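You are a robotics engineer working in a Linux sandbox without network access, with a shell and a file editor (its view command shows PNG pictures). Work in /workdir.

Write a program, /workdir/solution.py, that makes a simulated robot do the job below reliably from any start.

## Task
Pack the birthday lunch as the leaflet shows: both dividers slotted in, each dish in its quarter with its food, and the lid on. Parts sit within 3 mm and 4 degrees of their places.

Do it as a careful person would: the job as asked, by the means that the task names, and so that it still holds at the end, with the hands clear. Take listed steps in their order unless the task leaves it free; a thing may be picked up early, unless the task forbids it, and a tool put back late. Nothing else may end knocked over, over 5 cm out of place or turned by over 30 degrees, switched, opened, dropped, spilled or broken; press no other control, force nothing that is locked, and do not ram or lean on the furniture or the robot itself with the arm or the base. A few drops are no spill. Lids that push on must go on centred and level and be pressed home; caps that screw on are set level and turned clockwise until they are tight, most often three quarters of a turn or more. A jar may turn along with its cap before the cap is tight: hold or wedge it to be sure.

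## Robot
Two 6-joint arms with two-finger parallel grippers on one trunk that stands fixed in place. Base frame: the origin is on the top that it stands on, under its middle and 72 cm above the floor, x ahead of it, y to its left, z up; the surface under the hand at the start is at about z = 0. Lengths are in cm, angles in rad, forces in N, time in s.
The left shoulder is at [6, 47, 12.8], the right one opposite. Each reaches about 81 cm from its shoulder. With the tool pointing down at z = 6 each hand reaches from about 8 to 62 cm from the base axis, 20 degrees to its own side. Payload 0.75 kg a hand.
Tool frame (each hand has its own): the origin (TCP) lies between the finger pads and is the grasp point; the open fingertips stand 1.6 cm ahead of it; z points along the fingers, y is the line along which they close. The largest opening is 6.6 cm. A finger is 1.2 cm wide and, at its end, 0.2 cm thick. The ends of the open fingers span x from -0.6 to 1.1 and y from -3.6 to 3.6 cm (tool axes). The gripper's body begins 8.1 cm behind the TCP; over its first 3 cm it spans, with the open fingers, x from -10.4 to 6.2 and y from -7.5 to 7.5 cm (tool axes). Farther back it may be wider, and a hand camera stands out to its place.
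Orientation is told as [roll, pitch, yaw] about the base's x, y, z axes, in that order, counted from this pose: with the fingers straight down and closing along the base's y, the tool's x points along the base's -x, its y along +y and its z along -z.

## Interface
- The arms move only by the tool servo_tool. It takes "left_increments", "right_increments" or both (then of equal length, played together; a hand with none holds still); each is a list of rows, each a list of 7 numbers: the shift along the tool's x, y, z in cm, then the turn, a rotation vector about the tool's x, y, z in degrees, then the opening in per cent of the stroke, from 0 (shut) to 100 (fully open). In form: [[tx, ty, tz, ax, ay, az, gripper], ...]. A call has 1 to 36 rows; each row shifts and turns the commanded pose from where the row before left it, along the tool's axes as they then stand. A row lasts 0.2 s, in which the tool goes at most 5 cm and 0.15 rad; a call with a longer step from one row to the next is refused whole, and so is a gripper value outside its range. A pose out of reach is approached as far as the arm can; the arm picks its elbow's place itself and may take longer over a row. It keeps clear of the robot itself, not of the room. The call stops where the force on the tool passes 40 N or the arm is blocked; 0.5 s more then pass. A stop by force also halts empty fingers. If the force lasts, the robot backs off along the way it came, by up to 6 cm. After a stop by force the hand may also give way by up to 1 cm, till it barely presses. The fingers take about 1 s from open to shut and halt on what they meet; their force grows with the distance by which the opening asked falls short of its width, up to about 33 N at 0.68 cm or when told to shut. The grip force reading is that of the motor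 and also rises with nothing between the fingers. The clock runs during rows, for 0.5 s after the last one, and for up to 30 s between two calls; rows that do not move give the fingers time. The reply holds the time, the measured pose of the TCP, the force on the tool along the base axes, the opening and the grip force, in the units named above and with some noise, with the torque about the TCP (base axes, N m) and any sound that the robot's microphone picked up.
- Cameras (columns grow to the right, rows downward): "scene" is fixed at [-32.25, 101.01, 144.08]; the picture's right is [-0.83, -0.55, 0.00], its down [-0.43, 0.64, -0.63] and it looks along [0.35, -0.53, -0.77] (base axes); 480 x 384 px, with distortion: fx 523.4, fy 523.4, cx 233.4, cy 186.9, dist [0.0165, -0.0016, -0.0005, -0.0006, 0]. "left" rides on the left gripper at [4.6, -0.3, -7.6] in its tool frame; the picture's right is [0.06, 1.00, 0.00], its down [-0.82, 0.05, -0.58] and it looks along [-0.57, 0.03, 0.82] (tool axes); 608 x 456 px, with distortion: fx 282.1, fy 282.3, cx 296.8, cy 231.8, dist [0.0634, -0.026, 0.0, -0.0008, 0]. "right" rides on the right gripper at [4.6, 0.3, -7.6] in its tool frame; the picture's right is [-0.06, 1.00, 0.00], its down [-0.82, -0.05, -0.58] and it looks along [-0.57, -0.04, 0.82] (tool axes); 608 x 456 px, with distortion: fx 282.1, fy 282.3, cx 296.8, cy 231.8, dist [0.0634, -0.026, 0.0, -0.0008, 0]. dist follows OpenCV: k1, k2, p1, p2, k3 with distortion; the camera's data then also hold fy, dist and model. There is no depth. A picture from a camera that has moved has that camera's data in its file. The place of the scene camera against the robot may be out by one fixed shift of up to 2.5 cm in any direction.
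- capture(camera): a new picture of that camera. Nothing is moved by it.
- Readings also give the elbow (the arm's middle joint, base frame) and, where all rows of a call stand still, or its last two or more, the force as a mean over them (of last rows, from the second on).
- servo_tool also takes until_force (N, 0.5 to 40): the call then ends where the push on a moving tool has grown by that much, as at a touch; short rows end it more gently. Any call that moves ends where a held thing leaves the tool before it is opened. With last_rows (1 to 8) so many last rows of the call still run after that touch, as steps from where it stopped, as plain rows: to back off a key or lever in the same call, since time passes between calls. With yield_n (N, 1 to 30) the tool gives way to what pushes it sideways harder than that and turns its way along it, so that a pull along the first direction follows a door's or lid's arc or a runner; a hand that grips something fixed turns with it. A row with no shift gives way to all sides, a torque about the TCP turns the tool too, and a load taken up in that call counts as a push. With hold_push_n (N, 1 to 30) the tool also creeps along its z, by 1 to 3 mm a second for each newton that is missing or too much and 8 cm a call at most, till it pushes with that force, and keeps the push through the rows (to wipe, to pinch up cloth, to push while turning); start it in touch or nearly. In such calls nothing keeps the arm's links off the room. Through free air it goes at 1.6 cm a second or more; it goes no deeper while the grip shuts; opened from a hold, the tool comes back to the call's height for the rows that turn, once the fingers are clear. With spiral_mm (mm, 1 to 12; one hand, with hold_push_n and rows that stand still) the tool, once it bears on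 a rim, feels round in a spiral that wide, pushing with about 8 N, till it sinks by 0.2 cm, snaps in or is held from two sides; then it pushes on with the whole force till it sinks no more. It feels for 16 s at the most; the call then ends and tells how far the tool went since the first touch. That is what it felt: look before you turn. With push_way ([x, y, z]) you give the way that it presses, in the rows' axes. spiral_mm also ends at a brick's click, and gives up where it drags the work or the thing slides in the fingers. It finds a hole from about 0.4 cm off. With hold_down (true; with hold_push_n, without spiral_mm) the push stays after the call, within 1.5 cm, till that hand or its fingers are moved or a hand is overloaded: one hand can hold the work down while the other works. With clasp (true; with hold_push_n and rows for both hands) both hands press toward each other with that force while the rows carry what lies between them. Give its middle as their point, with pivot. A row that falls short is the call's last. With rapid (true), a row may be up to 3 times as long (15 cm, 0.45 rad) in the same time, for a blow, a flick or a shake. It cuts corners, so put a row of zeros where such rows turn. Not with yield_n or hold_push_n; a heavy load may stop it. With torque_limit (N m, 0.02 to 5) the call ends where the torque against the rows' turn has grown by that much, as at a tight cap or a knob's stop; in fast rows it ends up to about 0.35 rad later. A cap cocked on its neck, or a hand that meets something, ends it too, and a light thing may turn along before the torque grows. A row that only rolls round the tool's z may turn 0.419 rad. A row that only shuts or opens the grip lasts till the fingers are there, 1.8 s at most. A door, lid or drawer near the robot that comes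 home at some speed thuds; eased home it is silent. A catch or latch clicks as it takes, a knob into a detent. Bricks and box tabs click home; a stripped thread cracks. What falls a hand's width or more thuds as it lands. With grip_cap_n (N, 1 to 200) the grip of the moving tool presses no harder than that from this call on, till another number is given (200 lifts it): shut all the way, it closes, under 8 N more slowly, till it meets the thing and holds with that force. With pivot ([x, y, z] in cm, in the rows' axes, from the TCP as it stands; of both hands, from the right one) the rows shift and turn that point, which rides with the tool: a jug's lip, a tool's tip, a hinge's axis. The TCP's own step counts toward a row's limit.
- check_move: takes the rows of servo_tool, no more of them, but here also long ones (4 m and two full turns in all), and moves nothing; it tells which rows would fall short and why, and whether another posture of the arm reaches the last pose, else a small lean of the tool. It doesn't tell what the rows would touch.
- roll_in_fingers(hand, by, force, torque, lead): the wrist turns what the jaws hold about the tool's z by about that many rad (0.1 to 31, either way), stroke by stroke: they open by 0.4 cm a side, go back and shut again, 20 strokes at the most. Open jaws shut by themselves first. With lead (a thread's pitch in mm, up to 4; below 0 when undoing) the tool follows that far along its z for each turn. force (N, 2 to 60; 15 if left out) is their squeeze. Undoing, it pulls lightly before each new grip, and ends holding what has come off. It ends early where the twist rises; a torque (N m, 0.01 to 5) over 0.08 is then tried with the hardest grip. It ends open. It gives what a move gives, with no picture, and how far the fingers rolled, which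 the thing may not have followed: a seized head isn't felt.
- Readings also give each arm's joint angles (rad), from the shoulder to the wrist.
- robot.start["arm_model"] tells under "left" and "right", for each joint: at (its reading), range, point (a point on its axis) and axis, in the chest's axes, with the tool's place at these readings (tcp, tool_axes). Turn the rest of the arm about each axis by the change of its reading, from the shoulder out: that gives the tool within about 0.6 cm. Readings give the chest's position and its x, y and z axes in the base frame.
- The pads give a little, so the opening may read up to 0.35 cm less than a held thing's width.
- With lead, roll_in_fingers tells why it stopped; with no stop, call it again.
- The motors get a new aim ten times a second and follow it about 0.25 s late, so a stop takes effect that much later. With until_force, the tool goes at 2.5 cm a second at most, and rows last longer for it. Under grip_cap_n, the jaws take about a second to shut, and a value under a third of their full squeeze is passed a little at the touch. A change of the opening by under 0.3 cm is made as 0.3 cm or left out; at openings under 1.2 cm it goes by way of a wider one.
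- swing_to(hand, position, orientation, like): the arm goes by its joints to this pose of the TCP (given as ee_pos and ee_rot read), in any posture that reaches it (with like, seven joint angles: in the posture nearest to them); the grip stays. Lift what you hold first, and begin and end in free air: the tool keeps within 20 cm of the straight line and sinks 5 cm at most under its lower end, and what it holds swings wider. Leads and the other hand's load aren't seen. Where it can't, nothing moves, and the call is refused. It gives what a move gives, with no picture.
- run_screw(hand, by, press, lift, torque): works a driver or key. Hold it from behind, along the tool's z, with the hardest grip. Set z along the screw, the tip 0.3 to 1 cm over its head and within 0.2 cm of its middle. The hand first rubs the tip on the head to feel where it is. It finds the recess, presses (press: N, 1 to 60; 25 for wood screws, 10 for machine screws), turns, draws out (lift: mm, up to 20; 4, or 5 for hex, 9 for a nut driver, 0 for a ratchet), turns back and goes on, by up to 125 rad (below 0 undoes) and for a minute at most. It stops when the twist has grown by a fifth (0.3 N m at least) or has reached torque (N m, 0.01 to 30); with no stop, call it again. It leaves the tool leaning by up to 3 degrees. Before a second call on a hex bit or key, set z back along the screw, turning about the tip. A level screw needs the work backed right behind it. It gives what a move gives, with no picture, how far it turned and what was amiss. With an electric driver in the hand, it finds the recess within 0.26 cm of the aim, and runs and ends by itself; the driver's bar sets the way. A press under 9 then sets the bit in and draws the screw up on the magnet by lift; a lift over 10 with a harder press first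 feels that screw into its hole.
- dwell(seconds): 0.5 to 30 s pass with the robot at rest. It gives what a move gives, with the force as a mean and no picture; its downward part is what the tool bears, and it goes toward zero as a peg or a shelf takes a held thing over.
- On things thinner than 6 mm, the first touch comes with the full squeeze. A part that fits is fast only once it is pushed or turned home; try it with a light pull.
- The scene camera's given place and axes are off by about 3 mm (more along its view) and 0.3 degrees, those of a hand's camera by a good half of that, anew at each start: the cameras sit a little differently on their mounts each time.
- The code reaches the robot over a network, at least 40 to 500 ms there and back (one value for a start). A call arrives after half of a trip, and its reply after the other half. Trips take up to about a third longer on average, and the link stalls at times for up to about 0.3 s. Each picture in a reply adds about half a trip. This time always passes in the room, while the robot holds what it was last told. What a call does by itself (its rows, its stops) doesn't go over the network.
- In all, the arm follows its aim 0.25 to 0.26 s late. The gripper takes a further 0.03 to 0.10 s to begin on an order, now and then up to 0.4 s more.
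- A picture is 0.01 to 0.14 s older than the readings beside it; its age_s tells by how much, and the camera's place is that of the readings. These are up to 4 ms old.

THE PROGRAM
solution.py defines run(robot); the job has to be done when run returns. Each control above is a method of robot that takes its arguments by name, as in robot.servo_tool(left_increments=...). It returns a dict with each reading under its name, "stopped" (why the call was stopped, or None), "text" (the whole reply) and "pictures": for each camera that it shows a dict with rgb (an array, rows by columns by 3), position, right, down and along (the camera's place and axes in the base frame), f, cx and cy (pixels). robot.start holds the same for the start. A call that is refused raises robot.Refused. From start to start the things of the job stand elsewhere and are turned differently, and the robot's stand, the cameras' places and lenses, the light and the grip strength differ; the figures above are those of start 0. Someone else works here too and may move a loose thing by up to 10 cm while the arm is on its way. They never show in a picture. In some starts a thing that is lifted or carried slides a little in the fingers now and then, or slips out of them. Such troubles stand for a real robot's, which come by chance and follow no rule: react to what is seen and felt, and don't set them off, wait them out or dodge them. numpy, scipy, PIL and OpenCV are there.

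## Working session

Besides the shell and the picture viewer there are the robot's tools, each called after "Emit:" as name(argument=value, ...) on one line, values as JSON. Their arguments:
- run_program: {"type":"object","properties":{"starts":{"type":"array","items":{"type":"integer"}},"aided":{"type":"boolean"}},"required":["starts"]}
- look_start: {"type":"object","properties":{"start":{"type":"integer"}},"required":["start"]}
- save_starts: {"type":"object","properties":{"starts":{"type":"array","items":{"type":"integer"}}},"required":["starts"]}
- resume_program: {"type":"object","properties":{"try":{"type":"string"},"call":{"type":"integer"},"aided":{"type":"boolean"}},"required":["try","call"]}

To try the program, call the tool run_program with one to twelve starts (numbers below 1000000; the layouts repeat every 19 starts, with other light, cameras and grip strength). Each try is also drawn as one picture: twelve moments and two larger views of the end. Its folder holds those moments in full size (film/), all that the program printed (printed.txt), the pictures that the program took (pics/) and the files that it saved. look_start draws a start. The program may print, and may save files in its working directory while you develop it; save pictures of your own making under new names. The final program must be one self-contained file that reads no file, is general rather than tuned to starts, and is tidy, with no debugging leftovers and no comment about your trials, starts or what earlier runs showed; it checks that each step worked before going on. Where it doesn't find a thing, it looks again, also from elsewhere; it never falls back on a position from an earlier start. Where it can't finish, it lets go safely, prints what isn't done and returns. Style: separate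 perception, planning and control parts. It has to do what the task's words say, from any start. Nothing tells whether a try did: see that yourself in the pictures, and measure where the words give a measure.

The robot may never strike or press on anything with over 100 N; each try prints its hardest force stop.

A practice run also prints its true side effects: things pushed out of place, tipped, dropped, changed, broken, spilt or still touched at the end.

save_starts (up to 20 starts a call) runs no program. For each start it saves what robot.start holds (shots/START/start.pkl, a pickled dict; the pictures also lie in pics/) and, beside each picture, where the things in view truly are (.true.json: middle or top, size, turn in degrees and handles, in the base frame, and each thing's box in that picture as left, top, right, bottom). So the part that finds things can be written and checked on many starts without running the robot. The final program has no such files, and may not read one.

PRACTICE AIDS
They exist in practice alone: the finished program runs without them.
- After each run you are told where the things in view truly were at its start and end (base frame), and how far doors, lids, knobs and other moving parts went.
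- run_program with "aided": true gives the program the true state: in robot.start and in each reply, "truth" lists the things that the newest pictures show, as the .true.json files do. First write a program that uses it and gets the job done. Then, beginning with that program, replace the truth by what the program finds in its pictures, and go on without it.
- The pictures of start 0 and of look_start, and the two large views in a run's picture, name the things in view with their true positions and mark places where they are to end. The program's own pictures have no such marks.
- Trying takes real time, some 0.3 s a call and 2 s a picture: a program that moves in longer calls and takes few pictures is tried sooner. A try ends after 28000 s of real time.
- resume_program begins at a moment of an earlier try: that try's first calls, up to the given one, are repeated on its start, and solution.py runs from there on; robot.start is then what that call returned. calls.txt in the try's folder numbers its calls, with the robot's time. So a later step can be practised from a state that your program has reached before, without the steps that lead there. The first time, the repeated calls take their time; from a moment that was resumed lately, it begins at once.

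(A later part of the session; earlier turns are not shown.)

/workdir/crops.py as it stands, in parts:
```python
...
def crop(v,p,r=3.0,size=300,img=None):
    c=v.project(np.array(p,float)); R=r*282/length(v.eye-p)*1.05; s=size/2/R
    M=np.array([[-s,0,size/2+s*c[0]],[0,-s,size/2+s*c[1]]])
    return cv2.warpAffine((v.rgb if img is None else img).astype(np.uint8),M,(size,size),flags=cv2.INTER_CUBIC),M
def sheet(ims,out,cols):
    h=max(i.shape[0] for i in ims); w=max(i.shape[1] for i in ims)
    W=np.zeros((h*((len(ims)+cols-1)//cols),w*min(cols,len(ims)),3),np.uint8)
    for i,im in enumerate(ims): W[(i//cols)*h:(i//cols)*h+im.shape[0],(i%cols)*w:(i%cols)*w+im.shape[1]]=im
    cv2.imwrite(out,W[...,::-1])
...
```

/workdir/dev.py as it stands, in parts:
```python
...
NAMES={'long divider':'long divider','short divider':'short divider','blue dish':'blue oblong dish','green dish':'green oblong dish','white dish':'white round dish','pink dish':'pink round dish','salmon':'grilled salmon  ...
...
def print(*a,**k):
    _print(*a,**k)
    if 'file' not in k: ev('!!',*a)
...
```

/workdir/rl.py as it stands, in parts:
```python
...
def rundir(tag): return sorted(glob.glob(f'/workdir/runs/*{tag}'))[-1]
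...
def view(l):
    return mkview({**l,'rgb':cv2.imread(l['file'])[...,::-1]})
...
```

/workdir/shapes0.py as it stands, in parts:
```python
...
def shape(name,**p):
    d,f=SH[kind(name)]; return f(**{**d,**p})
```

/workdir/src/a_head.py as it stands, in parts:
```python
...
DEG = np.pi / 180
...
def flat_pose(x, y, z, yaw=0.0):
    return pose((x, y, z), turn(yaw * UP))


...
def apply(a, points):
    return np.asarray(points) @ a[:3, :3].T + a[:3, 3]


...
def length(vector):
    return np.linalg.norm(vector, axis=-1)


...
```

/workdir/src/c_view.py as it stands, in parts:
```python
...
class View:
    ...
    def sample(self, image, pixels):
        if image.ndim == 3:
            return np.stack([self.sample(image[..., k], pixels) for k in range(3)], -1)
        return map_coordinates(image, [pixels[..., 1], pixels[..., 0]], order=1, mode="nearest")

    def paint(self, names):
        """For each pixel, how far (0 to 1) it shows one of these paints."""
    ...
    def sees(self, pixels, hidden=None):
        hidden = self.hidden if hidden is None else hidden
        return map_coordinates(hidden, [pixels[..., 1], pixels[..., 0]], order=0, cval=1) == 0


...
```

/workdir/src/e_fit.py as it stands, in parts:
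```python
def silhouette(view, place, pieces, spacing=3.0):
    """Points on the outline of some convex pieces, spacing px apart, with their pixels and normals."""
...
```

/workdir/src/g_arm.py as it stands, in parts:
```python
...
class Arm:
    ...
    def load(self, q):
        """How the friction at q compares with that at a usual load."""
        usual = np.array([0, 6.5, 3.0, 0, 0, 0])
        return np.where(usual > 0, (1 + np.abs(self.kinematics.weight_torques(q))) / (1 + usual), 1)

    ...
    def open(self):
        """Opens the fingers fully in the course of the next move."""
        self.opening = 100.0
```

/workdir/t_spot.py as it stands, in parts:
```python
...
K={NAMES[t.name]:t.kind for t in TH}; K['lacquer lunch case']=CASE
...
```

```bash
cd /workdir && cat src/h_pack.py; cat dev.py
```

```text
MOST_TRIES = 7
# How far a thing may be from its goal (sideways, in height, in its turn and in its tilt), by the
# way in which it goes in. A divider's slots and the case's rim do not let a thing down that is off.
ALLOWED = {"plain": np.array([0.27, 0.3, 3.6 * DEG, 4 * DEG]),
           "slot": np.array([0.45, 0.4, 2 * DEG, 4 * DEG]),
           "plug": np.array([1.2, 0.35, 4 * DEG, 0.95 * DEG])}
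AIMED_FOR = {**ALLOWED, "plain": np.array([0.16, 0.3, 2.2 * DEG, 4 * DEG])}


@dataclass
class Load:
    """What the working hand holds."""
    thing: Thing
    leg: Leg
    origin: np.ndarray   # where it was taken from
    held: np.ndarray     # its pose in the tool frame
    width: float         # the opening at which the fingers met it

    @property
    def points(self):
        return apply(self.held, self.thing.kind.box)

    @property
    def resting(self):
        """Its pose in the tool frame once it stands on something and no longer droops."""
        closing = self.held[:3, :3] @ self.leg.hold[:3, 1]
        return pose(PAD, turn((-np.arctan2(closing[2], closing[1]), 0, 0))) @ pose(-PAD) @ self.held


class Packer:
    """Does the job, thing by thing."""

    def __init__(self, robot):
        chest = np.array(robot.start["chest position"])
        calibration = Calibration({hand: Kinematics(robot.start["arm_model"][hand], chest) for hand in SIDES})
        self.world = World(calibration)
        self.planner = Planner(self.world)
        self.arms = {hand: Arm(robot, hand, calibration) for hand in SIDES}
        self.arm = self.arms["right"]
        self.load, self.case_in_doubt = None, False

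    # ---- getting about

    def use(self, hand):
        """Makes one arm the working one, and parks the other."""
        if hand != self.arm.hand:
            self.travel(self.planner.parking(self.arm.hand))
            self.arm = self.arms[hand]

    def load_points(self):
        return [self.load.points] if self.load else []

    def rise(self):
        above = self.planner.aloft(self.arm.tool, self.load_points())
        if above[2, 3] > self.arm.tool[2, 3] + 0.3:
            self.arm.move(above, 1.5 if self.load else 2.5)
        if not self.arm.in_step and not self.load:
            self.arm.synchronise()

    def travel(self, target):
        """Takes the hand over everything to a pose, or to above it if it is low."""
        self.rise()
        load = self.load_points()
        self.arm.follow(self.planner.crossing(self.arm.hand, self.arm.q, self.planner.aloft(target, load), load), 1)

    # ---- looking

    def pictures(self, hand, point, distance, sights=ONE_SIGHT, yaw=None, along=None):
        """Pictures of a point, from a hand if it can see it, else from the other."""
        def plan(arm):
            facing = yaw_of(arm.tool @ pose(rotation=FINGERS_DOWN)) if yaw is None else yaw
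            tools, cost = self.planner.viewpoints(arm.hand, arm.camera, point, distance, sights, facing, along)
            return cost + 4 * (arm.hand != hand), arm.hand, tools

        cost, hand, tools = min(map(plan, self.arms.values()), key=lambda option: option[0])
        if not np.isfinite(cost):
            raise Trouble("no hand can look at a place")
        self.use(hand)
        self.arm.open()
        views = []
        for tool in tools:
            self.travel(tool)
            views.append(self.arm.look())
        return views

    def get_bearings(self):
        """Looks over the table, and measures each arm's errors against the case."""
        views = []
        for hand, side in SIDES.items():
            own = [self.pictures(hand, np.array([x, y * side, 2]), 33, yaw=0)[0] for x, y in LOOKOUTS[:3]]
            self.arm.mount = measure_mount(own)
            for view in own:
                view.remount(self.arm.mount)
            views += own
        self.world.find_case(views)
        for hand in reversed(SIDES):
            self.gauge(hand, ((-20, 21), (-75, 20), (20, 16)))
        for view in views:
            view.tool = self.world.calibration.tool(view.hand, view.q)
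            self.world.take_in(view)

    def gauge(self, hand, standpoints):
        """Measures an arm against the case's rim from some standpoints (yaw, distance)."""
        for attempt in range(3):
            results = [self.world.register(self.pictures(hand, apply(self.world.case, CASE_HEIGHT * UP), distance,
                                                         yaw=(yaw + 25 * attempt) * DEG * SIDES[hand])[0])
                       for yaw, distance in standpoints]
            if 2 * sum(results) > len(results):
                return
            self.world.find_case([self.pictures(hand, np.array([27, y, 2]), 36, yaw=0)[0] for y in (12, -12)])
        raise Trouble("the case was not found")

    def search(self, thing):
        """Looks over the table for a thing, nearest first to where it was last seen."""
        last = np.zeros(3) if thing.last_seen is None else thing.last_seen
        points = [np.array([x, y * side, 2]) for x, y in LOOKOUTS for side in SIDES.values()]
        points.sort(key=lambda point: length(point - last))
        for point in ([] if thing.last_seen is None else [last]) + points:
            with suppress(Trouble):
                views = self.pictures("left" if point[1] > 0 else "right", point, 28, yaw=0.8 * np.sin(2 * thing.tries))
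                self.world.take_in(views[0], thing)
                sighting = self.world.locate(thing, views)
                if sighting:
                    return self.world.claim(thing, sighting.place, sighting.score)
        thing.not_at.clear()
        raise Trouble(f"the {thing.name} was not found")

    def examine(self, thing, hand):
        """Finds out just how a thing lies."""
        kind, place = thing.kind, self.world.place(thing)
        middle = apply(place, kind.middle)
        views = self.pictures(hand, middle, max(15, 11 + kind.radius), STEREO_SIGHTS,
                              2.4 * thing.tries if thing.tries else None, yaw_of(place) if kind.radius > 5 else None)
        seated = thing.packed is not None and kind.seat != "plain"
        rim_in_sight = thing.packed is not None and kind.seat != "plug"
        if rim_in_sight and not any([self.world.register(view) for view in views]):
            self.gauge(self.arm.hand, ((0, 21),))
            raise Trouble("the case's rim did not show")
        sighting = seated and self.world.locate_seated(thing, views) or self.world.locate(thing, views)
        if sighting is None:
            thing.not_at += [middle] * (thing.tries > 1)
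            self.world.note(thing, None, 0.0)
            raise Trouble(f"the {thing.name} is not where it was seen")
        self.world.claim(thing, sighting.place, sighting.score)
        self.world.take_in(views[0], thing)
        if length(apply(sighting.place, kind.middle) - middle) > 3:
            raise Trouble(f"the {thing.name} lies elsewhere than it was seen")

    def look_at_load(self):
        """Measures how the load sits in the hand. Returns the picture, with the load left out."""
        view = self.arm.look()
        sighting = seen_in_hand(self.load.thing.kind, view, self.load.held)
        if sighting.score > 0.3:
            self.load.held = sighting.place
        view.hide(apply(view.tool, self.load.points))
        return view

    # ---- taking and letting go

    def take(self, thing, leg):
        arm, opening = self.arm, self.planner.opening(thing, self.world.place(thing), leg)
        self.travel(self.world.place(thing) @ leg.hold)
        view = arm.look()
        if thing.packed is not None and thing.kind.seat != "plug":
            self.world.register(view)
        self.world.confirm(thing, view)
        place = self.world.place(thing)
        target = place @ leg.hold
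        arm.grip(opening)
        above = raised(target, max(apply(place, thing.kind.box)[:, 2].max() + 1.0 - apply(target, PAD)[2], 0))
        self.travel(target)
        arm.move(above, 2.0)
        arm.settle(above, 0.08, 0.8 * DEG)
        arm.move(target, 0.6)
        arm.settle(target, 0.08, 0.8 * DEG, 3)
        arm.grip(0, thing.kind.squeeze)
        if abs(arm.width - leg.width + 0.1) > min(0.45, 0.25 + 0.1 * leg.width) or arm.width < 0.4 * leg.width:
            trouble = Trouble(f"the fingers closed on {arm.width} cm instead of the {thing.name}")
            arm.grip(opening)
            raise trouble
        self.load = Load(thing, leg, place, gripped(inverse(arm.tool) @ place, leg.hold), arm.width)
        self.world.note(thing, None, 0.0)
        self.rise()

    def let_go(self):
        thing, leg, place = self.load.thing, self.load.leg, self.arm.tool @ self.load.resting
        self.arm.grip(self.planner.opening(thing, place, replace(leg, hold=inverse(self.load.resting))))
        self.load = None
        self.world.note(thing, place, FOUND)
        self.rise()

    # ---- putting down

    def tool_for(self, place):
        return place @ inverse(self.load.resting)

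    def bring(self, place, speed=1.0, **options):
        """Moves the load in a straight line to a pose."""
        return self.arm.move(self.tool_for(place), speed, **options)

    def steady(self, place, tolerance=0.05, angle=0.5 * DEG, tries=8):
        return self.arm.settle(self.tool_for(place), tolerance, angle, tries)

    def press_home(self, place, speed):
        """Lowers the load to a pose till it bears on something, and checks that it got there."""
        self.bring(raised(place, -0.45), speed, until_force=12)
        if (self.arm.tool @ self.load.resting)[2, 3] > place[2, 3] + 0.45:
            raise Trouble(f"the {self.load.thing.name} did not go all the way down")

    def deliver(self):
        """Takes the load to the end of its leg and lets it go."""
        leg, seat = self.load.leg, self.load.thing.kind.seat
        view = self.look_at_load()
        if not leg.to_goal:
            self.set_aside(leg.end)
        elif seat == "plug":
            self.plug_in(leg.end)
        else:
            self.sight_rim(view)
            self.travel(self.tool_for(self.world.case @ leg.end))
            self.slot_in(leg.end) if seat == "slot" else self.set_in(leg.end)
        self.let_go()

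    def sight_rim(self, view):
        """Measures the loaded hand against the case's rim, near the load's goal."""
        for rise in (0, 4, 8):
            over = self.planner.aloft(self.tool_for(self.world.case @ self.load.leg.end), self.load_points())
            self.travel(self.planner.rim_standpoint(view, over, rise))
            if self.world.register(self.look_at_load()):
                return
        self.case_in_doubt = True
        raise Trouble("the case's rim did not show")

    def set_aside(self, place):
        self.travel(self.tool_for(place))
        self.bring(raised(place, 1.0), 1.2)
        self.steady(raised(place, 1.0), 0.15)
        if self.load.thing.kind.seat == "slot":
            self.bring(raised(place, -0.3), 0.3, until_force=8)
        else:
            self.bring(raised(place, 0.05), 0.3)

    def set_in(self, goal):
        def over(height):
            return raised(self.world.case @ goal, height)

        self.arm.settle(self.planner.aloft(self.tool_for(over(0)), self.load_points()), 0.1, 1 * DEG, 3)
        self.bring(over(2.2), 1.5)
        self.world.register(self.look_at_load())
        self.bring(over(1.0), 1.2)
        self.steady(over(1.0))
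        self.bring(over(0.1), 0.3)

    def slot_in(self, goal):
        """Dips one end of a divider into the case, slides that to the wall, levels it and lowers it."""
        half, end = self.load.thing.kind.solids[0].half[0], np.sign(self.load.held[0, 0])
        corner = np.array([end * half, 0, 0])

        def dipped(rise, outward, height):
            tipped = pose(corner + (end * outward, 0, height - CASE_FLOOR), turn((0, end * rise / (2 * half), 0)))
            return self.world.case @ goal @ tipped @ pose(-corner)

        self.bring(dipped(1.4, -0.28, 6.0))
        self.steady(dipped(1.4, -0.28, 6.0))
        self.world.register(self.look_at_load())
        self.bring(dipped(1.4, -0.28, 4.9), 0.5)
        self.steady(dipped(1.4, -0.28, 4.9), 0.04, 0.3 * DEG)
        self.world.calibration.loosen_case(0.1, 0.01)
        for step in ((1.4, 0.08, 4.9), (0.7, 0.08, 4.9), (0, 0.08, 4.9), (0, 0, 4.6)):
            self.bring(dipped(*step), 0.2)
        self.press_home(self.world.case @ goal, 0.4)

    def plug_in(self, goal):
        """Lowers the lid in small circles, so that its skirt finds the case's mouth."""
        place = self.world.case @ goal
        self.travel(self.tool_for(place))
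        self.look_at_load()
        self.bring(raised(place, 1.2))
        self.steady(raised(place, 1.2), 0.1, 0.4 * DEG, 4)
        self.case_in_doubt = True
        self.arm.trace([self.tool_for(shifted(place, 0.3 * np.sin(np.pi * share) ** 0.5 * heading(6 * np.pi * share)
                                              + 0.8 * (1 - share) * UP)) for share in np.linspace(0, 1, 30)])
        self.press_home(place, 0.2)

    # ---- the job

    def is_home(self, thing, limits):
        return np.all(self.world.miss(thing) < limits[thing.kind.seat])

    def pack(self, thing, limits):
        """Works on a thing till it is seen to be at its goal. Tells whether it is."""
        while thing.tries + thing.carries // 3 < MOST_TRIES:
            try:
                self.recover()
                if thing.place is None:
                    self.search(thing)
                self.examine(thing, self.hand_for(thing))
                if self.is_home(thing, limits if thing.carries < 3 else ALLOWED):
                    return True
                self.carry(thing)
            except Trouble as trouble:
                print(f"{thing.name}: {trouble}")
                thing.tries += 1
        return False

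    def hand_for(self, thing):
        with suppress(Trouble):
            if thing.packed is None:
                return self.planner.next_leg(thing, self.arm.hand).hand
        return self.arm.hand

    def carry(self, thing):
        leg = self.planner.next_leg(thing, self.arm.hand, 0.7 * thing.tries)
        if leg.hand != self.arm.hand:
            self.examine(thing, leg.hand)
            leg = self.planner.next_leg(thing, self.arm.hand, 0.7 * thing.tries)
            self.use(leg.hand)
        if thing.kind.seat == "plug" and thing.packed is not None:
            leg = self.planner.refuge(thing, leg, thing.origin) if thing.carries % 2 == 0 else leg
        elif thing.kind.seat == "plug":
            thing.origin = thing.place
            self.gauge(leg.hand, ((-80, 21), (-100, 18)))
            self.use(leg.hand)
        self.take(thing, leg)
        thing.carries += leg.to_goal
        self.deliver()

    def recover(self):
        """Frees the hand after a trouble, and finds the case again if it may have moved."""
        if self.load:
            self.arm.grip(0)
            thing = self.load.thing
            if self.arm.width < max(self.load.width - 0.8, 0.4 * self.load.width):
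                thing.last_seen, self.load = apply(self.arm.tool, PAD) * (1, 1, 0) + UP, None
                print(f"The {thing.name} slipped out of the fingers.")
            else:
                self.load.leg = self.planner.refuge(thing, self.load.leg, self.load.origin)
                self.rise()
                self.deliver()
        self.rise()
        if self.case_in_doubt and self.world.things[-1].packed is None:
            self.gauge(self.arm.hand, ((0, 21),))
            self.case_in_doubt = False

    def work(self):
        """Packs the things in the leaflet's order, and looks them all over before the lid goes on."""
        *contents, cover = self.world.things
        self.get_bearings()
        for things, limits in ((contents, AIMED_FOR), (contents[2:], ALLOWED), ([cover], ALLOWED)):
            for thing in things:
                if not self.pack(thing, limits):
                    raise Trouble(f"the {thing.name} could not be put in its place")

    def finish(self):
        """Lets go of what is held, and takes the hand clear."""
        with suppress(Trouble):
            self.recover()
        with suppress(Trouble):
            if self.load:
                self.arm.move(raised(self.arm.tool, -self.arm.tool[2, 3]), 0.5, until_force=6)
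                self.let_go()
            self.travel(self.planner.parking(self.arm.hand))


def gripped(held, hold):
    """A thing's pose in the tool frame once the closing fingers have centred and squared it."""
    squared = Rotation.align_vectors([(0, 1, 0)], [held[:3, :3] @ hold[:3, 1]])[0].as_matrix()
    held = pose(PAD, squared) @ pose(-PAD) @ held
    return shifted(held, (0, -apply(held @ hold, PAD)[1], 0))


def run(robot):
    packer = Packer(robot)
    try:
        packer.work()
        print("The lunch is packed.")
    except Trouble as trouble:
        left = [thing.name for thing in packer.world.things if not packer.is_home(thing, ALLOWED)]
        print(f"Stopped, since {trouble}. Not done: {', '.join(left)}.")
    finally:
        packer.finish()


# ---------------- development wrapper
import pickle,time,traceback
np.set_printoptions(precision=2,suppress=True,linewidth=200)
NAMES={'long divider':'long divider','short divider':'short divider','blue dish':'blue oblong dish','green dish':'green oblong dish','white dish':'white round dish','pink dish':'pink round dish','salmon':'grilled salmon piece','omelette':'omelette slice','pumpkin':'simmered pumpkin piece','rice':'moulded rice','lid':'lacquer lid'}
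LOG=[]; EV=open('events.txt','w')
class Proxy:
    def __init__(s,robot): s.r=robot; s.start=robot.start; s.Refused=robot.Refused; s.n=0; s.f=open('texts.txt','w'); s.truth=None; s.t=0
    def __getattr__(s,name):
        def call(**k):
            out=getattr(s.r,name)(**k); s.n+=1; s.t=out.get('time',s.t)
            if out.get('truth'): s.truth=out['truth']
            lines=[l for l in out['text'].split('\n') if not l.startswith(('left_','right_','chest','time'))]
            h='left' if 'left_increments' in k or k.get('hand')=='left' or k.get('camera')=='left' else 'right'
            s.f.write(f"{s.n} {name} {h} t={out.get('time')} pos={out.get(h+'_ee_pos')} F={out.get(h+'_ft_force')} w={out.get(h+'_grip_width')} ff={out.get(h+'_finger_force')} | {' '.join(lines)[:400]}\n"); s.f.flush()
            return out
        return call
def ev(*a): print(PX.n,*a,file=EV,flush=True)
def ps(T): return 'None' if T is None else f"({T[0,3]:.2f} {T[1,3]:.2f} {T[2,3]:.2f} y{yaw_of(T)/DEG:.1f} t{tilt_of(T)/DEG:.1f})"
def tru(thing,near):
    c=[t for t in PX.truth or [] if t['name']==NAMES[thing.name]]
    if not c or near is None: return ''
    t=min(c,key=lambda t:length(np.array(t['centre'])-near[:3,3])); return f"true({t['centre'][0]} {t['centre'][1]} {t['foot_top_z'][0]} y{t['yaw']} t{t['tilt']})"
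def wrapm(cls,name,after):
    f=getattr(cls,name)
    def g(self,*a,**k):
        r=f(self,*a,**k); after(self,r,*a,**k); return r
    setattr(cls,name,g)
def _look(self,v):
    LOG.append(dict(n=PX.n,hand=v.hand,q=v.q,f=v.focal,c=v.centre,dist=v.dist,width=v.width,view=v,truth=PX.truth,case=PK.world.case.copy(),load=PK.load and PK.load.thing.name,held=PK.load and PK.load.held,
      things=[(t.name,t.place,t.packed,t.trust) for t in PK.world.things]))
    if len(LOG)>14: _strip(LOG[-15])
def _strip(l):
    v=l.pop('view',None)
    if v is not None: l.update(tool=v.tool.copy(),mount=v.mount.copy())
wrapm(Arm,'look',_look)
wrapm(World,'register',lambda s,r,v:ev('  rim',r,ps(s.case)) if not r or VERBOSE else None)
wrapm(World,'locate',lambda s,r,t,vs:ev('locate',t.name,vs[0].hand[0],r and f"{r.score:.2f}/{r.seen:.2f} {ps(r.place)} {tru(t,r.place)}"))
wrapm(World,'locate_seated',lambda s,r,t,vs:ev('seated',t.name,vs[0].hand[0],r and f"{r.score:.2f}/{r.seen:.2f} {ps(r.place)} {tru(t,r.place)}"))
wrapm(Packer,'press_home',lambda s,r,p,v:ev('  pressed',ps(s.arm.tool@s.load.resting),s.arm.force,s.arm.reading['stopped']))
wrapm(World,'confirm',lambda s,r,t,v:ev('  confirm',ps(t.place)) if VERBOSE else None)
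wrapm(Packer,'is_home',lambda s,r,t,lim:t.packed is not None and ev('  home',r,s.world.miss(t)*[1,1,57.3,57.3],ps(t.packed)))
wrapm(Packer,'take',lambda s,r,t,l:ev('  took',l.hand[0],'goal' if l.to_goal else 'relay',f"cost {l.cost:.1f} pitch {np.degrees(np.arccos(min(1,-l.hold[2,2]))):.0f} w {s.arm.width}"))
_sih=seen_in_hand
def seen_in_hand(kind,view,held,*a,**k):
    r=_sih(kind,view,held,*a,**k); h,sc=r.place,r.score; m=pose(kind.middle); ev('  inhand',f'{sc:.2f}',step_between(held@m,h@m)*[1,1,1,57.3,57.3,57.3],tru(PK.load.thing,view.tool@h),ps(view.tool@h) if PX.truth else ''); return r
_print=print
def print(*a,**k):
    _print(*a,**k)
    if 'file' not in k: ev('!!',*a)
VERBOSE=False
def main(pk):
    try: pk.work(); _print('packed')
    except Trouble as e: print('STOPPED',e)
    finally: pk.finish()
def run(robot):
    global PX,PK
    PX=Proxy(robot); PK=Packer(PX)
    try: main(PK)
    except Exception: _print(traceback.format_exc()[-900:]); ev(traceback.format_exc())
    finally:
        for l in LOG: _strip(l)
        pickle.dump(LOG,open('log.pkl','wb')); _print('calls',PX.n,'t',PX.t)
```

```bash
cd /workdir && cat rl.py ed.py; cat ov.py; ls; ls tries 2>/dev/null | tail -30
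```

```text
from t_spot import *
def rundir(tag): return sorted(glob.glob(f'/workdir/runs/*{tag}'))[-1]
def load(tag):
    d=rundir(tag); L=pickle.load(open(d+'/log.pkl','rb')); fs=sorted((f for f in glob.glob(d+'/pics/*.png') if '/000_' not in f),key=lambda f:int(f.split('/')[-1].split('_')[0]))
    for l,f in zip(L,fs[len(fs)-len(L):]): l['file']=f
    return {l['n']:l for l in L}
def view(l):
    return mkview({**l,'rgb':cv2.imread(l['file'])[...,::-1]})
def ps(T): return 'None' if T is None else f"({T[0,3]:.2f} {T[1,3]:.2f} {T[2,3]:.2f} y{yaw_of(T)/DEG:.1f} t{tilt_of(T)/DEG:.1f})"
def show(ims,sc=.75,out='tmp/m.png'):
    ims=[cv2.resize(np.ascontiguousarray(i[::-1,::-1]).astype(np.uint8),None,fx=sc,fy=sc,interpolation=cv2.INTER_AREA if sc<1 else cv2.INTER_CUBIC) for i in ims]
    sheet(ims,out,max(1,int(1500//ims[0].shape[1])))
def dots(im,px,col,r=1):
    for p in px: cv2.circle(im,(int(p[0]*8),int(p[1]*8)),int(8*r),col,-1,16,3)
if __name__=='__main__':
    L=load(sys.argv[1]); show([view(L[n]).rgb for n in eval(sys.argv[2])],float(sys.argv[3]) if len(sys.argv)>3 else .75)
def sub(p,*pairs):
    p=p if '/' in p else '/workdir/src/'+p; s=open(p).read()
    for a,b in zip(pairs[::2],pairs[1::2]):
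        assert a in s,(p,a); s=s.replace(a,b)
    open(p,'w').write(s)
def cut(p,a,b,new):
    p=p if '/' in p else '/workdir/src/'+p; s=open(p).read(); i=s.index(a); j=s.index(b,i) if b else len(s); open(p,'w').write(s[:i]+new+s[j:])
from rl import *
L=load(sys.argv[1]); ims=[]
for n in eval(sys.argv[2]):
    l=L[n]; v=view(l); im=v.rgb.astype(np.uint8).copy()
    cv2.drawContours(im,cv2.findContours(v.hidden,cv2.RETR_LIST,cv2.CHAIN_APPROX_NONE)[0],-1,(0,120,255),1)
    P,nm,off,found,seen=rim_edges(v,l['case'],6); px=v.project(P)
    dots(im,px[seen&found&(abs(off)<1)],(0,255,0)); dots(im,px[seen&found&(abs(off)>=1)],(255,255,0)); dots(im,px[seen&~found],(255,0,255))
    for th,(name,place,packed,trust) in zip(TH,l['things']):
        T=l['case']@packed if packed is not None else place
        if l['load']==name and place is None: T=v.tool@l['held']
        if T is None or apply(inverse(v.camera),T[:3,3])[2]<2: continue
        for pa in th.kind.patches:
            p=silhouette(v,T,pa.pieces,6)[1]; dots(im,p[v.sees(p)],(0,255,255),.6)
    ims.append(im)
show(ims,float(sys.argv[3]) if len(sys.argv)>3 else 1.2)
build.sh
crops.py
dev.py
dev_common.py
devlib.py
e1.py
e2.py
e3.py
e4.py
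e5.py
e6.py
ed.py
errm.py
fingfit.py
fitshape.py
fric.py
full.py
kin_dev.py
leaf.py
mont.py
ov.py
pics
pnp.py
py
rect.py
rl.py
runs
shapes0.py
shots
solution.py
sr.py
src
start0
t_cal.py
t_marks.py
t_plan.py
t_spot.py
tmp
tri.py
x1.py
x2.py
x3.py
```

```bash
cd /workdir && ls runs; cat t_spot.py | head -40; sed -n 1,200p runs/014_start19/events.txt | cut -c1-150 | grep -v inhand | head -90
```

```text
002_start0
003_start1
004_start11
004_start16
004_start5
005_start11
006_start11
007_start11
008_start11
009_start19
009_start20
009_start21
009_start22
009_start23
009_start26
009_start27
009_start28
009_start29
009_start31
009_start33
009_start34
010_start0
011_start19
012_start19
013_start19
014_start19
014_start24
016_start24
017_start24
018_start24
019_start24
from crops import *
import glob,time
TH=leaflet_steps()
NAMES={'long divider':'long divider','short divider':'short divider','blue dish':'blue oblong dish','green dish':'green oblong dish','white dish':'white round dish','pink dish':'pink round dish','salmon':'grilled salmon piece','omelette':'omelette slice','pumpkin':'simmered pumpkin piece','rice':'moulded rice','lid':'lacquer lid'}
K={NAMES[t.name]:t.kind for t in TH}; K['lacquer lunch case']=CASE
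if __name__=='__main__':
  from collections import defaultdict
  good=defaultdict(list); bad=defaultdict(list); t0=time.time(); nv=0
  for d in sorted(glob.glob('runs/009_*')):
    if d.endswith('22'): continue
    tr,L=pickle.load(open(d+'/log.pkl','rb'))
    for i,l in enumerate(L):
        if l['tag']!='survey': continue
        v=mkview(l); nv+=1
        for n,k in K.items():
            lev=0.8 if 'divider' in n else 0 if 'lac' in n else .6
            ts=[t for t in l['truth'] if t['name']==n] or [t for t in tr.values() if t['name']==n]
            for s,T in spot(k,v,lev,3):
                if s<.2: continue
                f=fit(k,[v],T,(1,1,.4,.03,.03,.3),(6,4,3,2,2))
                e=min(length(T[:2,3]-t['centre'][:2]) for t in ts); e2=min(length(f.place[:2,3]-t['centre'][:2]) for t in ts)
                (good if min(e,e2)<1.5 else bad)[n].append((s,f.score,f.seen,e2,int(d[-2:]),i,*f.place[:2,3]))
  print('per view',(time.time()-t0)/nv)
  for n in K:
    g=np.array(good[n]); b=np.array(bad[n]).reshape(-1,8)
    print(n,len(g),'spot',np.percentile(g[:,0],[0,25,50]),'fit',np.percentile(g[:,1],[0,25,50]),'err',np.percentile(g[:,3],[50,90,100]),'| bad',len(b)); 
    for r in b[np.argsort(-b[:,0]*b[:,1])[:2]]: print('     ',r)
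36 locate long divider r 0.65/0.98 (29.79 -20.06 0.68 y1.2 t0.1) true(29.5 -20.0 0.8 y0.0 t0)
46   took r goal cost 0.5 pitch 0 w 0.43
66   pressed (27.13 -3.59 0.58 y-87.6 t0.2) [ 1.3 -0.6  0.9] stopped in row 12 (right hand): the force on the tool changed by as much as was asked; th
73 seated long divider r 0.75/0.97 (27.34 -3.73 0.94 y-87.6 t0.6) true(27.2 -4.0 0.6 y-88.0 t0)
73   home True [0.05 0.34 0.15 0.56] (-0.04 0.03 0.94 y0.1 t0.6)
77 locate short divider r 0.72/1.00 (29.69 -24.36 0.82 y0.7 t0.1) true(29.5 -24.5 0.8 y0.0 t0)
90   took r goal cost 0.7 pitch 0 w 0.4
118 !! short divider: the short divider did not go all the way down
134 locate short divider r 0.75/0.96 (29.56 -24.47 0.86 y0.5 t0.0) true(29.3 -24.6 0.8 y0.0 t0)
145   took r goal cost 0.9 pitch 6 w 0.4
162   pressed (27.25 -3.73 0.67 y2.4 t0.3) [-0.3 -1.2 -0.3] stopped in row 11 (right hand): the force on the tool changed by as much as was asked; the
169 seated short divider r 0.62/0.95 (27.29 -3.80 0.76 y2.4 t0.1) true(27.3 -3.9 0.6 y2.0 t0)
169   home True [0.09 0.16 0.16 0.08] (0.01 -0.09 0.76 y90.2 t0.1)
174 locate pink dish l 0.72/0.83 (32.57 20.98 0.89 y8.5 t0.0) true(32.8 20.8 0.8 y-102.0 t0)
187   took l goal cost 0.0 pitch 0 w 5.8
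210 locate pink dish l 0.84/0.81 (22.54 1.53 0.74 y-87.7 t0.0) true(22.5 1.5 0.6 y164.0 t0)
210   home False [0.35 0.14 0.   0.03] (-5.50 -4.57 0.74 y0.0 t0.0)
220   took l goal cost 0.0 pitch 0 w 5.8
236 locate pink dish l 0.85/0.84 (22.43 1.91 0.77 y-87.1 t0.0) true(22.4 1.9 0.6 y164.0 t0)
236   home True [0.06 0.17 0.   0.04] (-5.88 -4.72 0.77 y0.7 t0.0)
240 locate white dish l 0.71/0.83 (35.04 33.21 1.08 y0.0 t0.0) true(35.4 33.1 0.8 y-102.0 t0)
252   took l relay cost 5.0 pitch 0 w 5.8
264 locate white dish r 0.93/0.93 (11.56 -0.18 0.17 y1.8 t0.0) true(11.5 -0.1 0.0 y-107.0 t0)
279   took r goal cost 0.0 pitch 0 w 5.7
295 locate white dish r 0.88/0.87 (32.23 -9.47 0.75 y-73.0 t0.0) true(32.1 -9.6 0.6 y179.0 t0)
295   home True [0.05 0.15 0.   0.03] (5.87 4.70 0.75 y14.8 t0.0)
300 locate green dish l 0.66/0.79 (41.39 23.33 0.83 y78.3 t0.1) true(41.6 23.1 0.8 y-102.0 t0)
310   took l goal cost 5.3 pitch 13 w 0.22
320   rim False (27.31 -3.78 0.00 y-87.9 t0.0)
336 locate green dish l 0.51/0.84 (22.99 -10.30 0.63 y93.3 t0.1) true(22.8 -10.1 0.6 y93.0 t0)
336   home False [0.55 0.03 1.24 0.07] (6.36 -4.58 0.63 y-178.8 t0.1)
341 locate green dish r 0.60/0.92 (22.97 -9.97 0.63 y93.8 t0.1) true(22.8 -10.1 0.6 y93.0 t0)
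355   took r goal cost 4.5 pitch 7 w 0.22
374 locate green dish r 0.62/0.92 (23.09 -9.73 0.63 y91.5 t0.1) true(23.0 -9.8 0.6 y-89.0 t0)
374   home False [0.23 0.03 0.7  0.06] (5.78 -4.49 0.63 y179.3 t0.1)
385   took r goal cost 3.6 pitch 7 w 0.22
392   rim False (27.36 -3.77 0.00 y-87.9 t0.0)
402 locate green dish r 0.59/0.92 (23.05 -9.62 0.62 y91.1 t0.1) true(23.0 -9.7 0.6 y90.0 t0)
402   home True [0.22 0.02 1.12 0.09] (5.69 -4.55 0.62 y178.9 t0.1)
407 locate blue dish l 0.56/0.77 (43.76 35.48 0.97 y78.3 t0.0) true(44.2 35.3 0.8 y-102.0 t0)
415   took l goal cost 2.0 pitch 4 w 0.22
425   rim False (27.39 -3.79 0.00 y-87.8 t0.0)
436 locate blue dish l 0.79/0.77 (31.87 2.26 0.76 y91.7 t0.1) true(31.9 2.2 0.6 y91.0 t0)
436   home True [0.07 0.16 0.63 0.06] (-5.86 4.77 0.76 y179.4 t0.1)
440 locate omelette l 0.87/1.00 (19.01 25.50 0.85 y139.4 t0.0) true(19.3 25.5 0.8 y138.0 t0)
449   took l relay cost 5.7 pitch 0 w 2.7
463 locate omelette r 0.90/0.97 (11.46 0.06 0.04 y89.7 t0.0) true(11.5 0.2 0.0 y89.0 t0)
474   took r goal cost 0.5 pitch 0 w 2.64
490 locate omelette r 0.84/0.94 (23.30 -11.63 1.04 y-87.2 t0.0) true(23.2 -11.6 1.0 y-87.0 t0)
490   home False [0.27 0.04 0.49 0.02] (7.67 -4.38 1.04 y0.5 t0.0)
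499   took r goal cost 0.5 pitch 0 w 2.64
521 locate omelette r 0.84/0.95 (23.21 -11.65 1.02 y-86.9 t0.0) true(23.1 -11.7 1.0 y-87.0 t0)
521   home False [0.16 0.02 0.74 0.02] (7.69 -4.48 1.02 y0.7 t0.0)
529   took r goal cost 0.5 pitch 0 w 2.64
550 locate omelette r 0.86/0.95 (23.39 -11.66 1.02 y-87.2 t0.0) true(23.3 -11.7 1.0 y-88.0 t0)
550   home False [0.32 0.02 0.47 0.01] (7.73 -4.31 1.02 y0.5 t0.0)
559   took r goal cost 0.5 pitch 0 w 2.7
582 locate omelette r 0.84/0.95 (23.21 -11.55 1.03 y-88.4 t0.0) true(23.1 -11.6 1.0 y-89.0 t0)
582   home True [0.19 0.03 0.77 0.02] (7.61 -4.50 1.03 y-0.8 t0.0)
587 locate omelette l 0.74/1.00 (21.96 39.77 0.88 y169.9 t0.0) true(22.4 39.8 0.8 y169.0 t0)
605   took l goal cost 5.9 pitch 12 w 3.6
631 locate omelette l 0.82/1.00 (22.88 -7.90 1.04 y-87.5 t0.0) true(22.8 -7.9 1.0 y-88.0 t0)
631   home False [0.18 0.04 0.1  0.01] (3.93 -4.67 1.04 y0.1 t0.0)
637 locate omelette r 0.92/0.94 (22.84 -7.90 1.04 y-87.5 t0.0) true(22.8 -7.9 1.0 y-88.0 t0)
652   took r goal cost 4.7 pitch 6 w 2.64
672 locate omelette r 0.86/0.94 (23.11 -7.69 1.03 y-88.0 t0.0) true(23.0 -7.7 1.0 y-88.0 t0)
672   home False [0.2  0.03 0.41 0.01] (3.75 -4.43 1.03 y-0.4 t0.0)
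689   took r goal cost 3.0 pitch 0 w 2.7
705 locate omelette r 0.89/0.94 (23.04 -7.71 1.04 y-87.9 t0.0) true(23.0 -7.7 1.0 y-88.0 t0)
705   home True [0.14 0.04 0.27 0.01] (3.76 -4.49 1.04 y-0.3 t0.0)
710 locate salmon l 0.79/0.93 (25.07 39.75 0.86 y-101.3 t0.0) true(25.5 39.8 0.8 y-101.0 t0)
718   took l goal cost 0.4 pitch 0 w 2.73
744 locate salmon l 0.84/0.96 (32.03 2.27 1.05 y-87.1 t0.0) true(32.1 2.1 1.0 y-87.0 t0)
744   home False [0.18 0.05 0.46 0.01] (-5.80 4.93 1.05 y0.5 t0.0)
758   took l goal cost 1.3 pitch 0 w 2.73
778 locate salmon l 0.85/0.96 (31.89 2.42 1.04 y-87.2 t0.0) true(32.0 2.2 1.0 y-87.0 t0)
778   home True [0.14 0.04 0.41 0.01] (-5.97 4.80 1.04 y0.4 t0.0)
782 locate rice l 0.81/1.00 (26.13 31.48 0.94 y60.5 t0.0) true(26.6 31.4 0.8 y-156.0 t0)
792   took l goal cost 2.5 pitch 0 w 3.63
818 locate rice l 0.80/0.95 (22.59 1.77 1.06 y56.2 t0.0) true(22.7 1.7 1.0 y56.0 t0)
818   home False [0.3  0.06 0.21 0.03] (-5.69 -4.47 1.06 y143.8 t0.0)
827   took l goal cost 4.8 pitch 12 w 3.56
852 locate rice l 0.82/1.00 (22.44 1.87 1.09 y-15.3 t0.1) true(22.5 1.8 1.0 y-16.0 t0)
852   home True [0.1  0.09 0.24 0.05] (-5.78 -4.65 1.09 y72.2 t0.1)
856 locate pumpkin l 0.54/1.00 (31.45 41.59 0.95 y-10.6 t0.0) true(32.0 41.5 0.8 y-102.0 t0)
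865   took l goal cost 6.6 pitch 18 w 2.98
875   rim False (27.34 -3.72 0.00 y-87.6 t0.0)
891 locate pumpkin l 0.64/0.97 (31.95 -9.18 1.07 y2.3 t0.0) true(31.9 -9.3 1.0 y92.0 t0)
891   home False [0.39 0.07 0.1  0.03] (5.65 4.37 1.07 y89.9 t0.0)
896 locate pumpkin r 0.62/0.96 (31.96 -9.16 1.03 y2.8 t0.0) true(31.9 -9.3 1.0 y92.0 t0)
```

```bash
cd /workdir && cat fitshape.py; ./py -c "
import pickle
L=pickle.load(open('runs/014_start19/log.pkl','rb'))
for t in L[100]['truth']: print(t)
"
```

```text
from shapes0 import *
PAINT={'blue':'blue','green':'jade','white':'white','pink':'pink','rice':'white'}
SH['ricetop']=(dict(R=1.97,r=.97,h=2.85,T=0.), lambda R,r,h,T:[loft0([(R-r)*heading(k*72*DEG+T*.1)[:2]],[(h,r)]) for k in range(5)]+[loft0([(0,0)],[(h,1.)],8)])
SH['rice']=(dict(R=2.,r=1.0,h=2.9,u=.2), lambda R,r,h,u:[loft0([(R-r)*heading(k*72*DEG)[:2]],[(0,r-u),(u,r),(h-.15,r),(h,r-.1)]) for k in range(5)]+[loft0([(0,0)],[(0,1.),(h,1.)],8)])
SH['round']=(dict(r=2.95,z=2.77),SH['round'][1]); SH['oblong']=(dict(a=4.8,b=2.9,r=.65,z=1.92),lambda a,b,r,z:[loft0(corners(a-r,b-r),[(z,r)])])
loft0=loft
import glob
def data(k):
    out=[]
    runs=['007_start11','008_start11'] + ([] if k in('salmon','omelette','pumpkin','rice','ricetop') else ['009_start19','009_start21','009_start28','009_start34','009_start23'])
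    for r in runs:
        tr,L=pickle.load(open(f'runs/{r}/log.pkl','rb'))
        for n,t in tr.items():
            if kind(n)!={'handle':'lid','ricetop':'rice'}.get(k,k) or 'stand' in n or ('pink' in n and r in('007_start11','009_start21')): continue
            vs=[mkview(l) for l in L if l['tag']==n or (l['tag']=='survey' or k in('long','short') and 'divid' in l['tag']) and length(l['tool'][:3,3]-t['centre'])<36]
            for v in vs: v.name=n
            vs=[v for v in vs if length(v.eye-t['centre'])<22]
            if vs: out.append((tpose(t),vs))
    return out
def run(k,fix=()):
    d,f=SH[k]; names=[n for n in d if n not in fix]; p=dict(d); D=data(k); views=[(i,v) for i,(T,vs) in enumerate(D) for v in vs]
    X=np.zeros(len(names)+6*len(D)+3*len(views)); sig=np.r_[[.25]*len(names),np.tile([.25,.25,.06,.003,.003,.008 if k!='round' else 1e-4],len(D)),[.04]*3*len(views)]
    for it,reach in enumerate((6,5,4,3,2,2,1.5,1.5,1.5)):
        p={**d,**{n:d[n]+X[j] for j,n in enumerate(names)}}; J=[];R=[];ims=[]
        for m,(i,v) in enumerate(views):
            o=len(names)+6*i; o2=len(names)+6*len(D)+3*m; T=shifted(nudged(D[i][0],X[o:o+6]),X[o2:o2+3])
            P,nm,off,mer,_,_=patch_edges(v,T,Patch(tuple(c for a,c in PAINT.items() if a in v.name and k!='rice'),f(**p)),min(reach,3.5) if k=='rice' else reach,None); px=v.project(P); g=mer>.05
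            j=np.zeros((len(P),len(X))); j[:,o:o+6]=edge_jacobian(v,P,nm,T[:3,3]); j[:,o2:o2+3]=j[:,o:o+3]
            for a,n in enumerate(names):
                _,px2,nm2=silhouette(v,T,f(**{**p,n:p[n]+.02}),.7); near=np.argmin(length(px[:,None]-px2)+8*length(nm[:,None]-nm2),1); j[:,a]=np.clip(((px2[near]-px)*nm2[near]).sum(1)/.02,-60,60)
            J.append(j[g]);R.append(off[g])
            if it==8 and len(ims)<15:
                im,M=crop(v,apply(T,np.vstack(f(**p)).mean(0)),np.ptp(np.vstack(f(**p)),axis=0).max()*.7)
                for q,oo,gg in zip(px@M[:,:2].T+M[:,2],off,g): cv2.circle(im,(int(q[0]*8),int(q[1]*8)),7,(255,0,255) if gg and abs(oo)>.7 else (0,255,255) if gg else (0,0,0),-1,16,3)
                ims.append(im)
        J=np.vstack(J);R=np.concatenate(R);c=np.zeros(len(X))
        for s in np.geomspace(reach,max(reach/4,.6),5):
            w=robust(R-J@c,s)/1.5**2; c=np.linalg.solve((J.T*w)@J+np.diag(sig**-2.),(J.T*w)@R-X/sig**2)
        X+=c
    print(k,{n:round(float(p[n]),3) for n in p},'med',np.median(np.abs(R)).round(2),'in',(np.abs(R)<.7).mean().round(2),len(views)); print('  pose',X[len(names):len(names)+6*len(D)].reshape(-1,6)[:3]*[1,1,1,57,57,57])
    sheet(ims,f'tmp/fit_{k}.png',5)
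if __name__=='__main__':
    for k in sys.argv[1:]: run(k)
{'name': 'lacquer lunch case', 'centre': [27.3, -3.9, 2.8], 'size': [24.0, 19.6, 5.5], 'yaw': -88.0, 'tilt': 0, 'foot_top_z': [0.0, 5.5]}
{'name': 'long divider', 'centre': [27.3, -3.8, 2.6], 'size': [22.7, 0.5, 4.0], 'yaw': -88.0, 'tilt': 0, 'foot_top_z': [0.6, 4.6]}
{'name': 'short divider', 'centre': [27.4, -3.9, 2.6], 'size': [18.3, 0.5, 4.0], 'yaw': 2.0, 'tilt': 0, 'foot_top_z': [0.6, 4.6]}
{'name': 'blue oblong dish', 'centre': [31.9, 2.2, 1.6], 'size': [9.6, 5.8, 2.0], 'yaw': 91.0, 'tilt': 0, 'foot_top_z': [0.6, 2.6]}
{'name': 'green oblong dish', 'centre': [23.0, -9.7, 1.6], 'size': [9.6, 5.8, 2.0], 'yaw': 90.0, 'tilt': 0, 'foot_top_z': [0.6, 2.6]}
{'name': 'white round dish', 'centre': [32.2, -9.6, 2.0], 'size': [5.9, 5.6, 2.8], 'yaw': 179.0, 'tilt': 0, 'foot_top_z': [0.6, 3.4]}
{'name': 'pink round dish', 'centre': [22.5, 1.9, 2.0], 'size': [5.9, 5.6, 2.8], 'yaw': 164.0, 'tilt': 0, 'foot_top_z': [0.6, 3.4]}
{'name': 'grilled salmon piece', 'centre': [25.5, 39.8, 1.8], 'size': [6.5, 3.1, 2.0], 'yaw': -102.0, 'tilt': 0, 'foot_top_z': [0.8, 2.8]}
{'name': 'omelette slice', 'centre': [22.4, 39.8, 2.0], 'size': [2.8, 3.8, 2.4], 'yaw': 169.0, 'tilt': 0, 'foot_top_z': [0.8, 3.2]}
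{'name': 'omelette slice', 'centre': [23.1, -11.6, 4.4], 'size': [2.8, 3.8, 2.4], 'yaw': -87.0, 'tilt': 0, 'foot_top_z': [3.2, 5.6]}
{'name': 'simmered pumpkin piece', 'centre': [32.0, 41.5, 2.3], 'size': [3.0, 3.0, 2.9], 'yaw': -102.0, 'tilt': 0, 'foot_top_z': [0.8, 3.7]}
{'name': 'moulded rice', 'centre': [26.6, 31.4, 2.4], 'size': [3.9, 3.7, 3.2], 'yaw': -156.0, 'tilt': 0, 'foot_top_z': [0.8, 4.0]}
{'name': 'lacquer lid', 'centre': [30.5, -38.5, 1.5], 'size': [24.0, 19.6, 3.0], 'yaw': 0.0, 'tilt': 0, 'foot_top_z': [0.0, 3.0]}
{'name': 'divider stand', 'centre': [29.4, -22.4, 1.0], 'size': [24.0, 7.0, 2.0], 'yaw': 0.0, 'tilt': 0, 'foot_top_z': [0.0, 2.0]}
{'name': 'cypress serving board', 'centre': [33.0, 29.5, 0.4], 'size': [29.0, 27.0, 0.8], 'yaw': -102.0, 'tilt': 0, 'foot_top_z': [0.0, 0.8]}
{'name': 'birthday lunch leaflet', 'centre': [56.2, -1.8, 13.3], 'size': [42.0, 19.3, 26.5], 'yaw': -92.0, 'tilt': 0, 'foot_top_z': [0.0, 26.5]}
```

```bash
cd /workdir && cat crops.py | head -40; cat > t_in.py <<'EOF'
# offline evaluation of in-case / on-board sightings against truth
from rl import *
import re
def tpose(t):
    return flat_pose(t['centre'][0],t['centre'][1],t['foot_top_z'][0],t['yaw']*DEG)
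def cases(tag,words=('locate','seated')):
    L=load(tag); ns=sorted(L); out=[]
    for line in open(rundir(tag)+'/events.txt'):
        m=re.match(r'(\d+) (locate|seated) (.*) [lr] (None|[\d.]+/[\d.]+ \((\S+) (\S+) (\S+) y(\S+) t(\S+)\))',line)
        if not m or m[2] not in words or int(m[1]) not in L: continue
        i=ns.index(int(m[1])); l=L[ns[i]]
        est=None if m[4]=='None' else flat_pose(*map(float,m.group(5,6,7)),float(m[8])*DEG)
        out.append(dict(n=ns[i],name=m[3],ls=[L[ns[i-1]],l],est=est,case=L[ns[min(i+1,len(ns)-1)]]['case'],how=m[2]))
    return out
def truth_of(c,near):
    ts=[t for l in c['ls'][::-1] for t in l['truth']]
    tc=[t for t in ts if 'lunch case' in t['name']]; tt=[t for t in ts if t['name']==NAMES[c['name']]]
    if not tt: return None,None
    return tpose(min(tt,key=lambda t:length(np.array(t['centre'])-near[:3,3]))), tpose(tc[0]) if tc else None
EOF
cat > tmp/t.py <<'EOF'
from t_in import *
ims=[]
for tag in ('014_start19','014_start24'):
    cs=[c for c in cases(tag) if c['name']=='green dish']
    for c in (cs[0],cs[1],cs[-1]):
        T=c['est'] if c['est'] is not None else cs[-2]['est']
        v=view(c['ls'][0]); k=K['green oblong dish']
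        im,M=crop(v,apply(T,k.middle),6.5); ims.append(im)
        hsv=cv2.cvtColor(cv2.GaussianBlur(v.rgb,(0,0),.6)/255,cv2.COLOR_RGB2HSV); hsv[...,2]/=np.percentile(hsv[...,2][v.hidden==0],85)
        P,px,nm=silhouette(v,T,k.patches[0].pieces); s=v.sees(px)
        a=v.sample(hsv,px[s]-3*nm[s]); print(tag,c['n'],np.percentile(a,[10,50,90],axis=0).T.round(2).tolist())
        p=v.paint(('jade',)); ims.append(cv2.warpAffine(np.dstack([p*255]*3).astype(np.uint8),M,im.shape[1::-1]))
sheet(ims,'tmp/m.png',4)
EOF
./py tmp/t.py
```

```text
import sys,pickle
for f in 'a_head b_job c_view d_calib e_fit e_world f_kin f_plan'.split(): exec(open(f'/workdir/src/{f}.py').read())
np.set_printoptions(precision=2,suppress=True,linewidth=200)
def mkview(l): return View(dict(rgb=l['rgb'],f=l['f'][0],fy=l['f'][1],cx=l['c'][0],cy=l['c'][1],dist=l['dist']),l.get('hand'),l.get('q'),l['tool'],l['mount'],l['width'])
def tpose(t): return flat_pose(t['centre'][0],t['centre'][1],t['foot_top_z'][0],t['yaw']*DEG)
def crop(v,p,r=3.0,size=300,img=None):
    c=v.project(np.array(p,float)); R=r*282/length(v.eye-p)*1.05; s=size/2/R
    M=np.array([[-s,0,size/2+s*c[0]],[0,-s,size/2+s*c[1]]])
    return cv2.warpAffine((v.rgb if img is None else img).astype(np.uint8),M,(size,size),flags=cv2.INTER_CUBIC),M
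def sheet(ims,out,cols):
    h=max(i.shape[0] for i in ims); w=max(i.shape[1] for i in ims)
    W=np.zeros((h*((len(ims)+cols-1)//cols),w*min(cols,len(ims)),3),np.uint8)
    for i,im in enumerate(ims): W[(i//cols)*h:(i//cols)*h+im.shape[0],(i%cols)*w:(i%cols)*w+im.shape[1]]=im
    cv2.imwrite(out,W[...,::-1])
if __name__=='__main__':
    tr,L=pickle.load(open(sys.argv[1],'rb')); ims=[]
    for i in eval(sys.argv[2]):
        l=L[i]; t=tr[l['tag']]; im,_=crop(mkview(l),t['centre'],max(t['size'])*.72); cv2.putText(im,str(i),(3,14),0,.5,(255,255,0)); ims.append(im)
    sheet(ims,'tmp/m.png',5)
014_start19 300 [[102.63, 105.63, 115.06], [0.16, 0.24, 0.31], [0.53, 0.72, 0.94]]
014_start19 336 [[15.24, 96.87, 109.83], [0.22, 0.26, 0.88], [0.13, 0.77, 0.88]]Traceback (most recent call last):
  File "/workdir/tmp/t.py", line 8, in <module>
    im,M=crop(v,apply(T,k.middle),6.5); ims.append(im)
                ~~~~~^^^^^^^^^^^^
  File "<string>", line 54, in apply
TypeError: 'NoneType' object is not subscriptable
```

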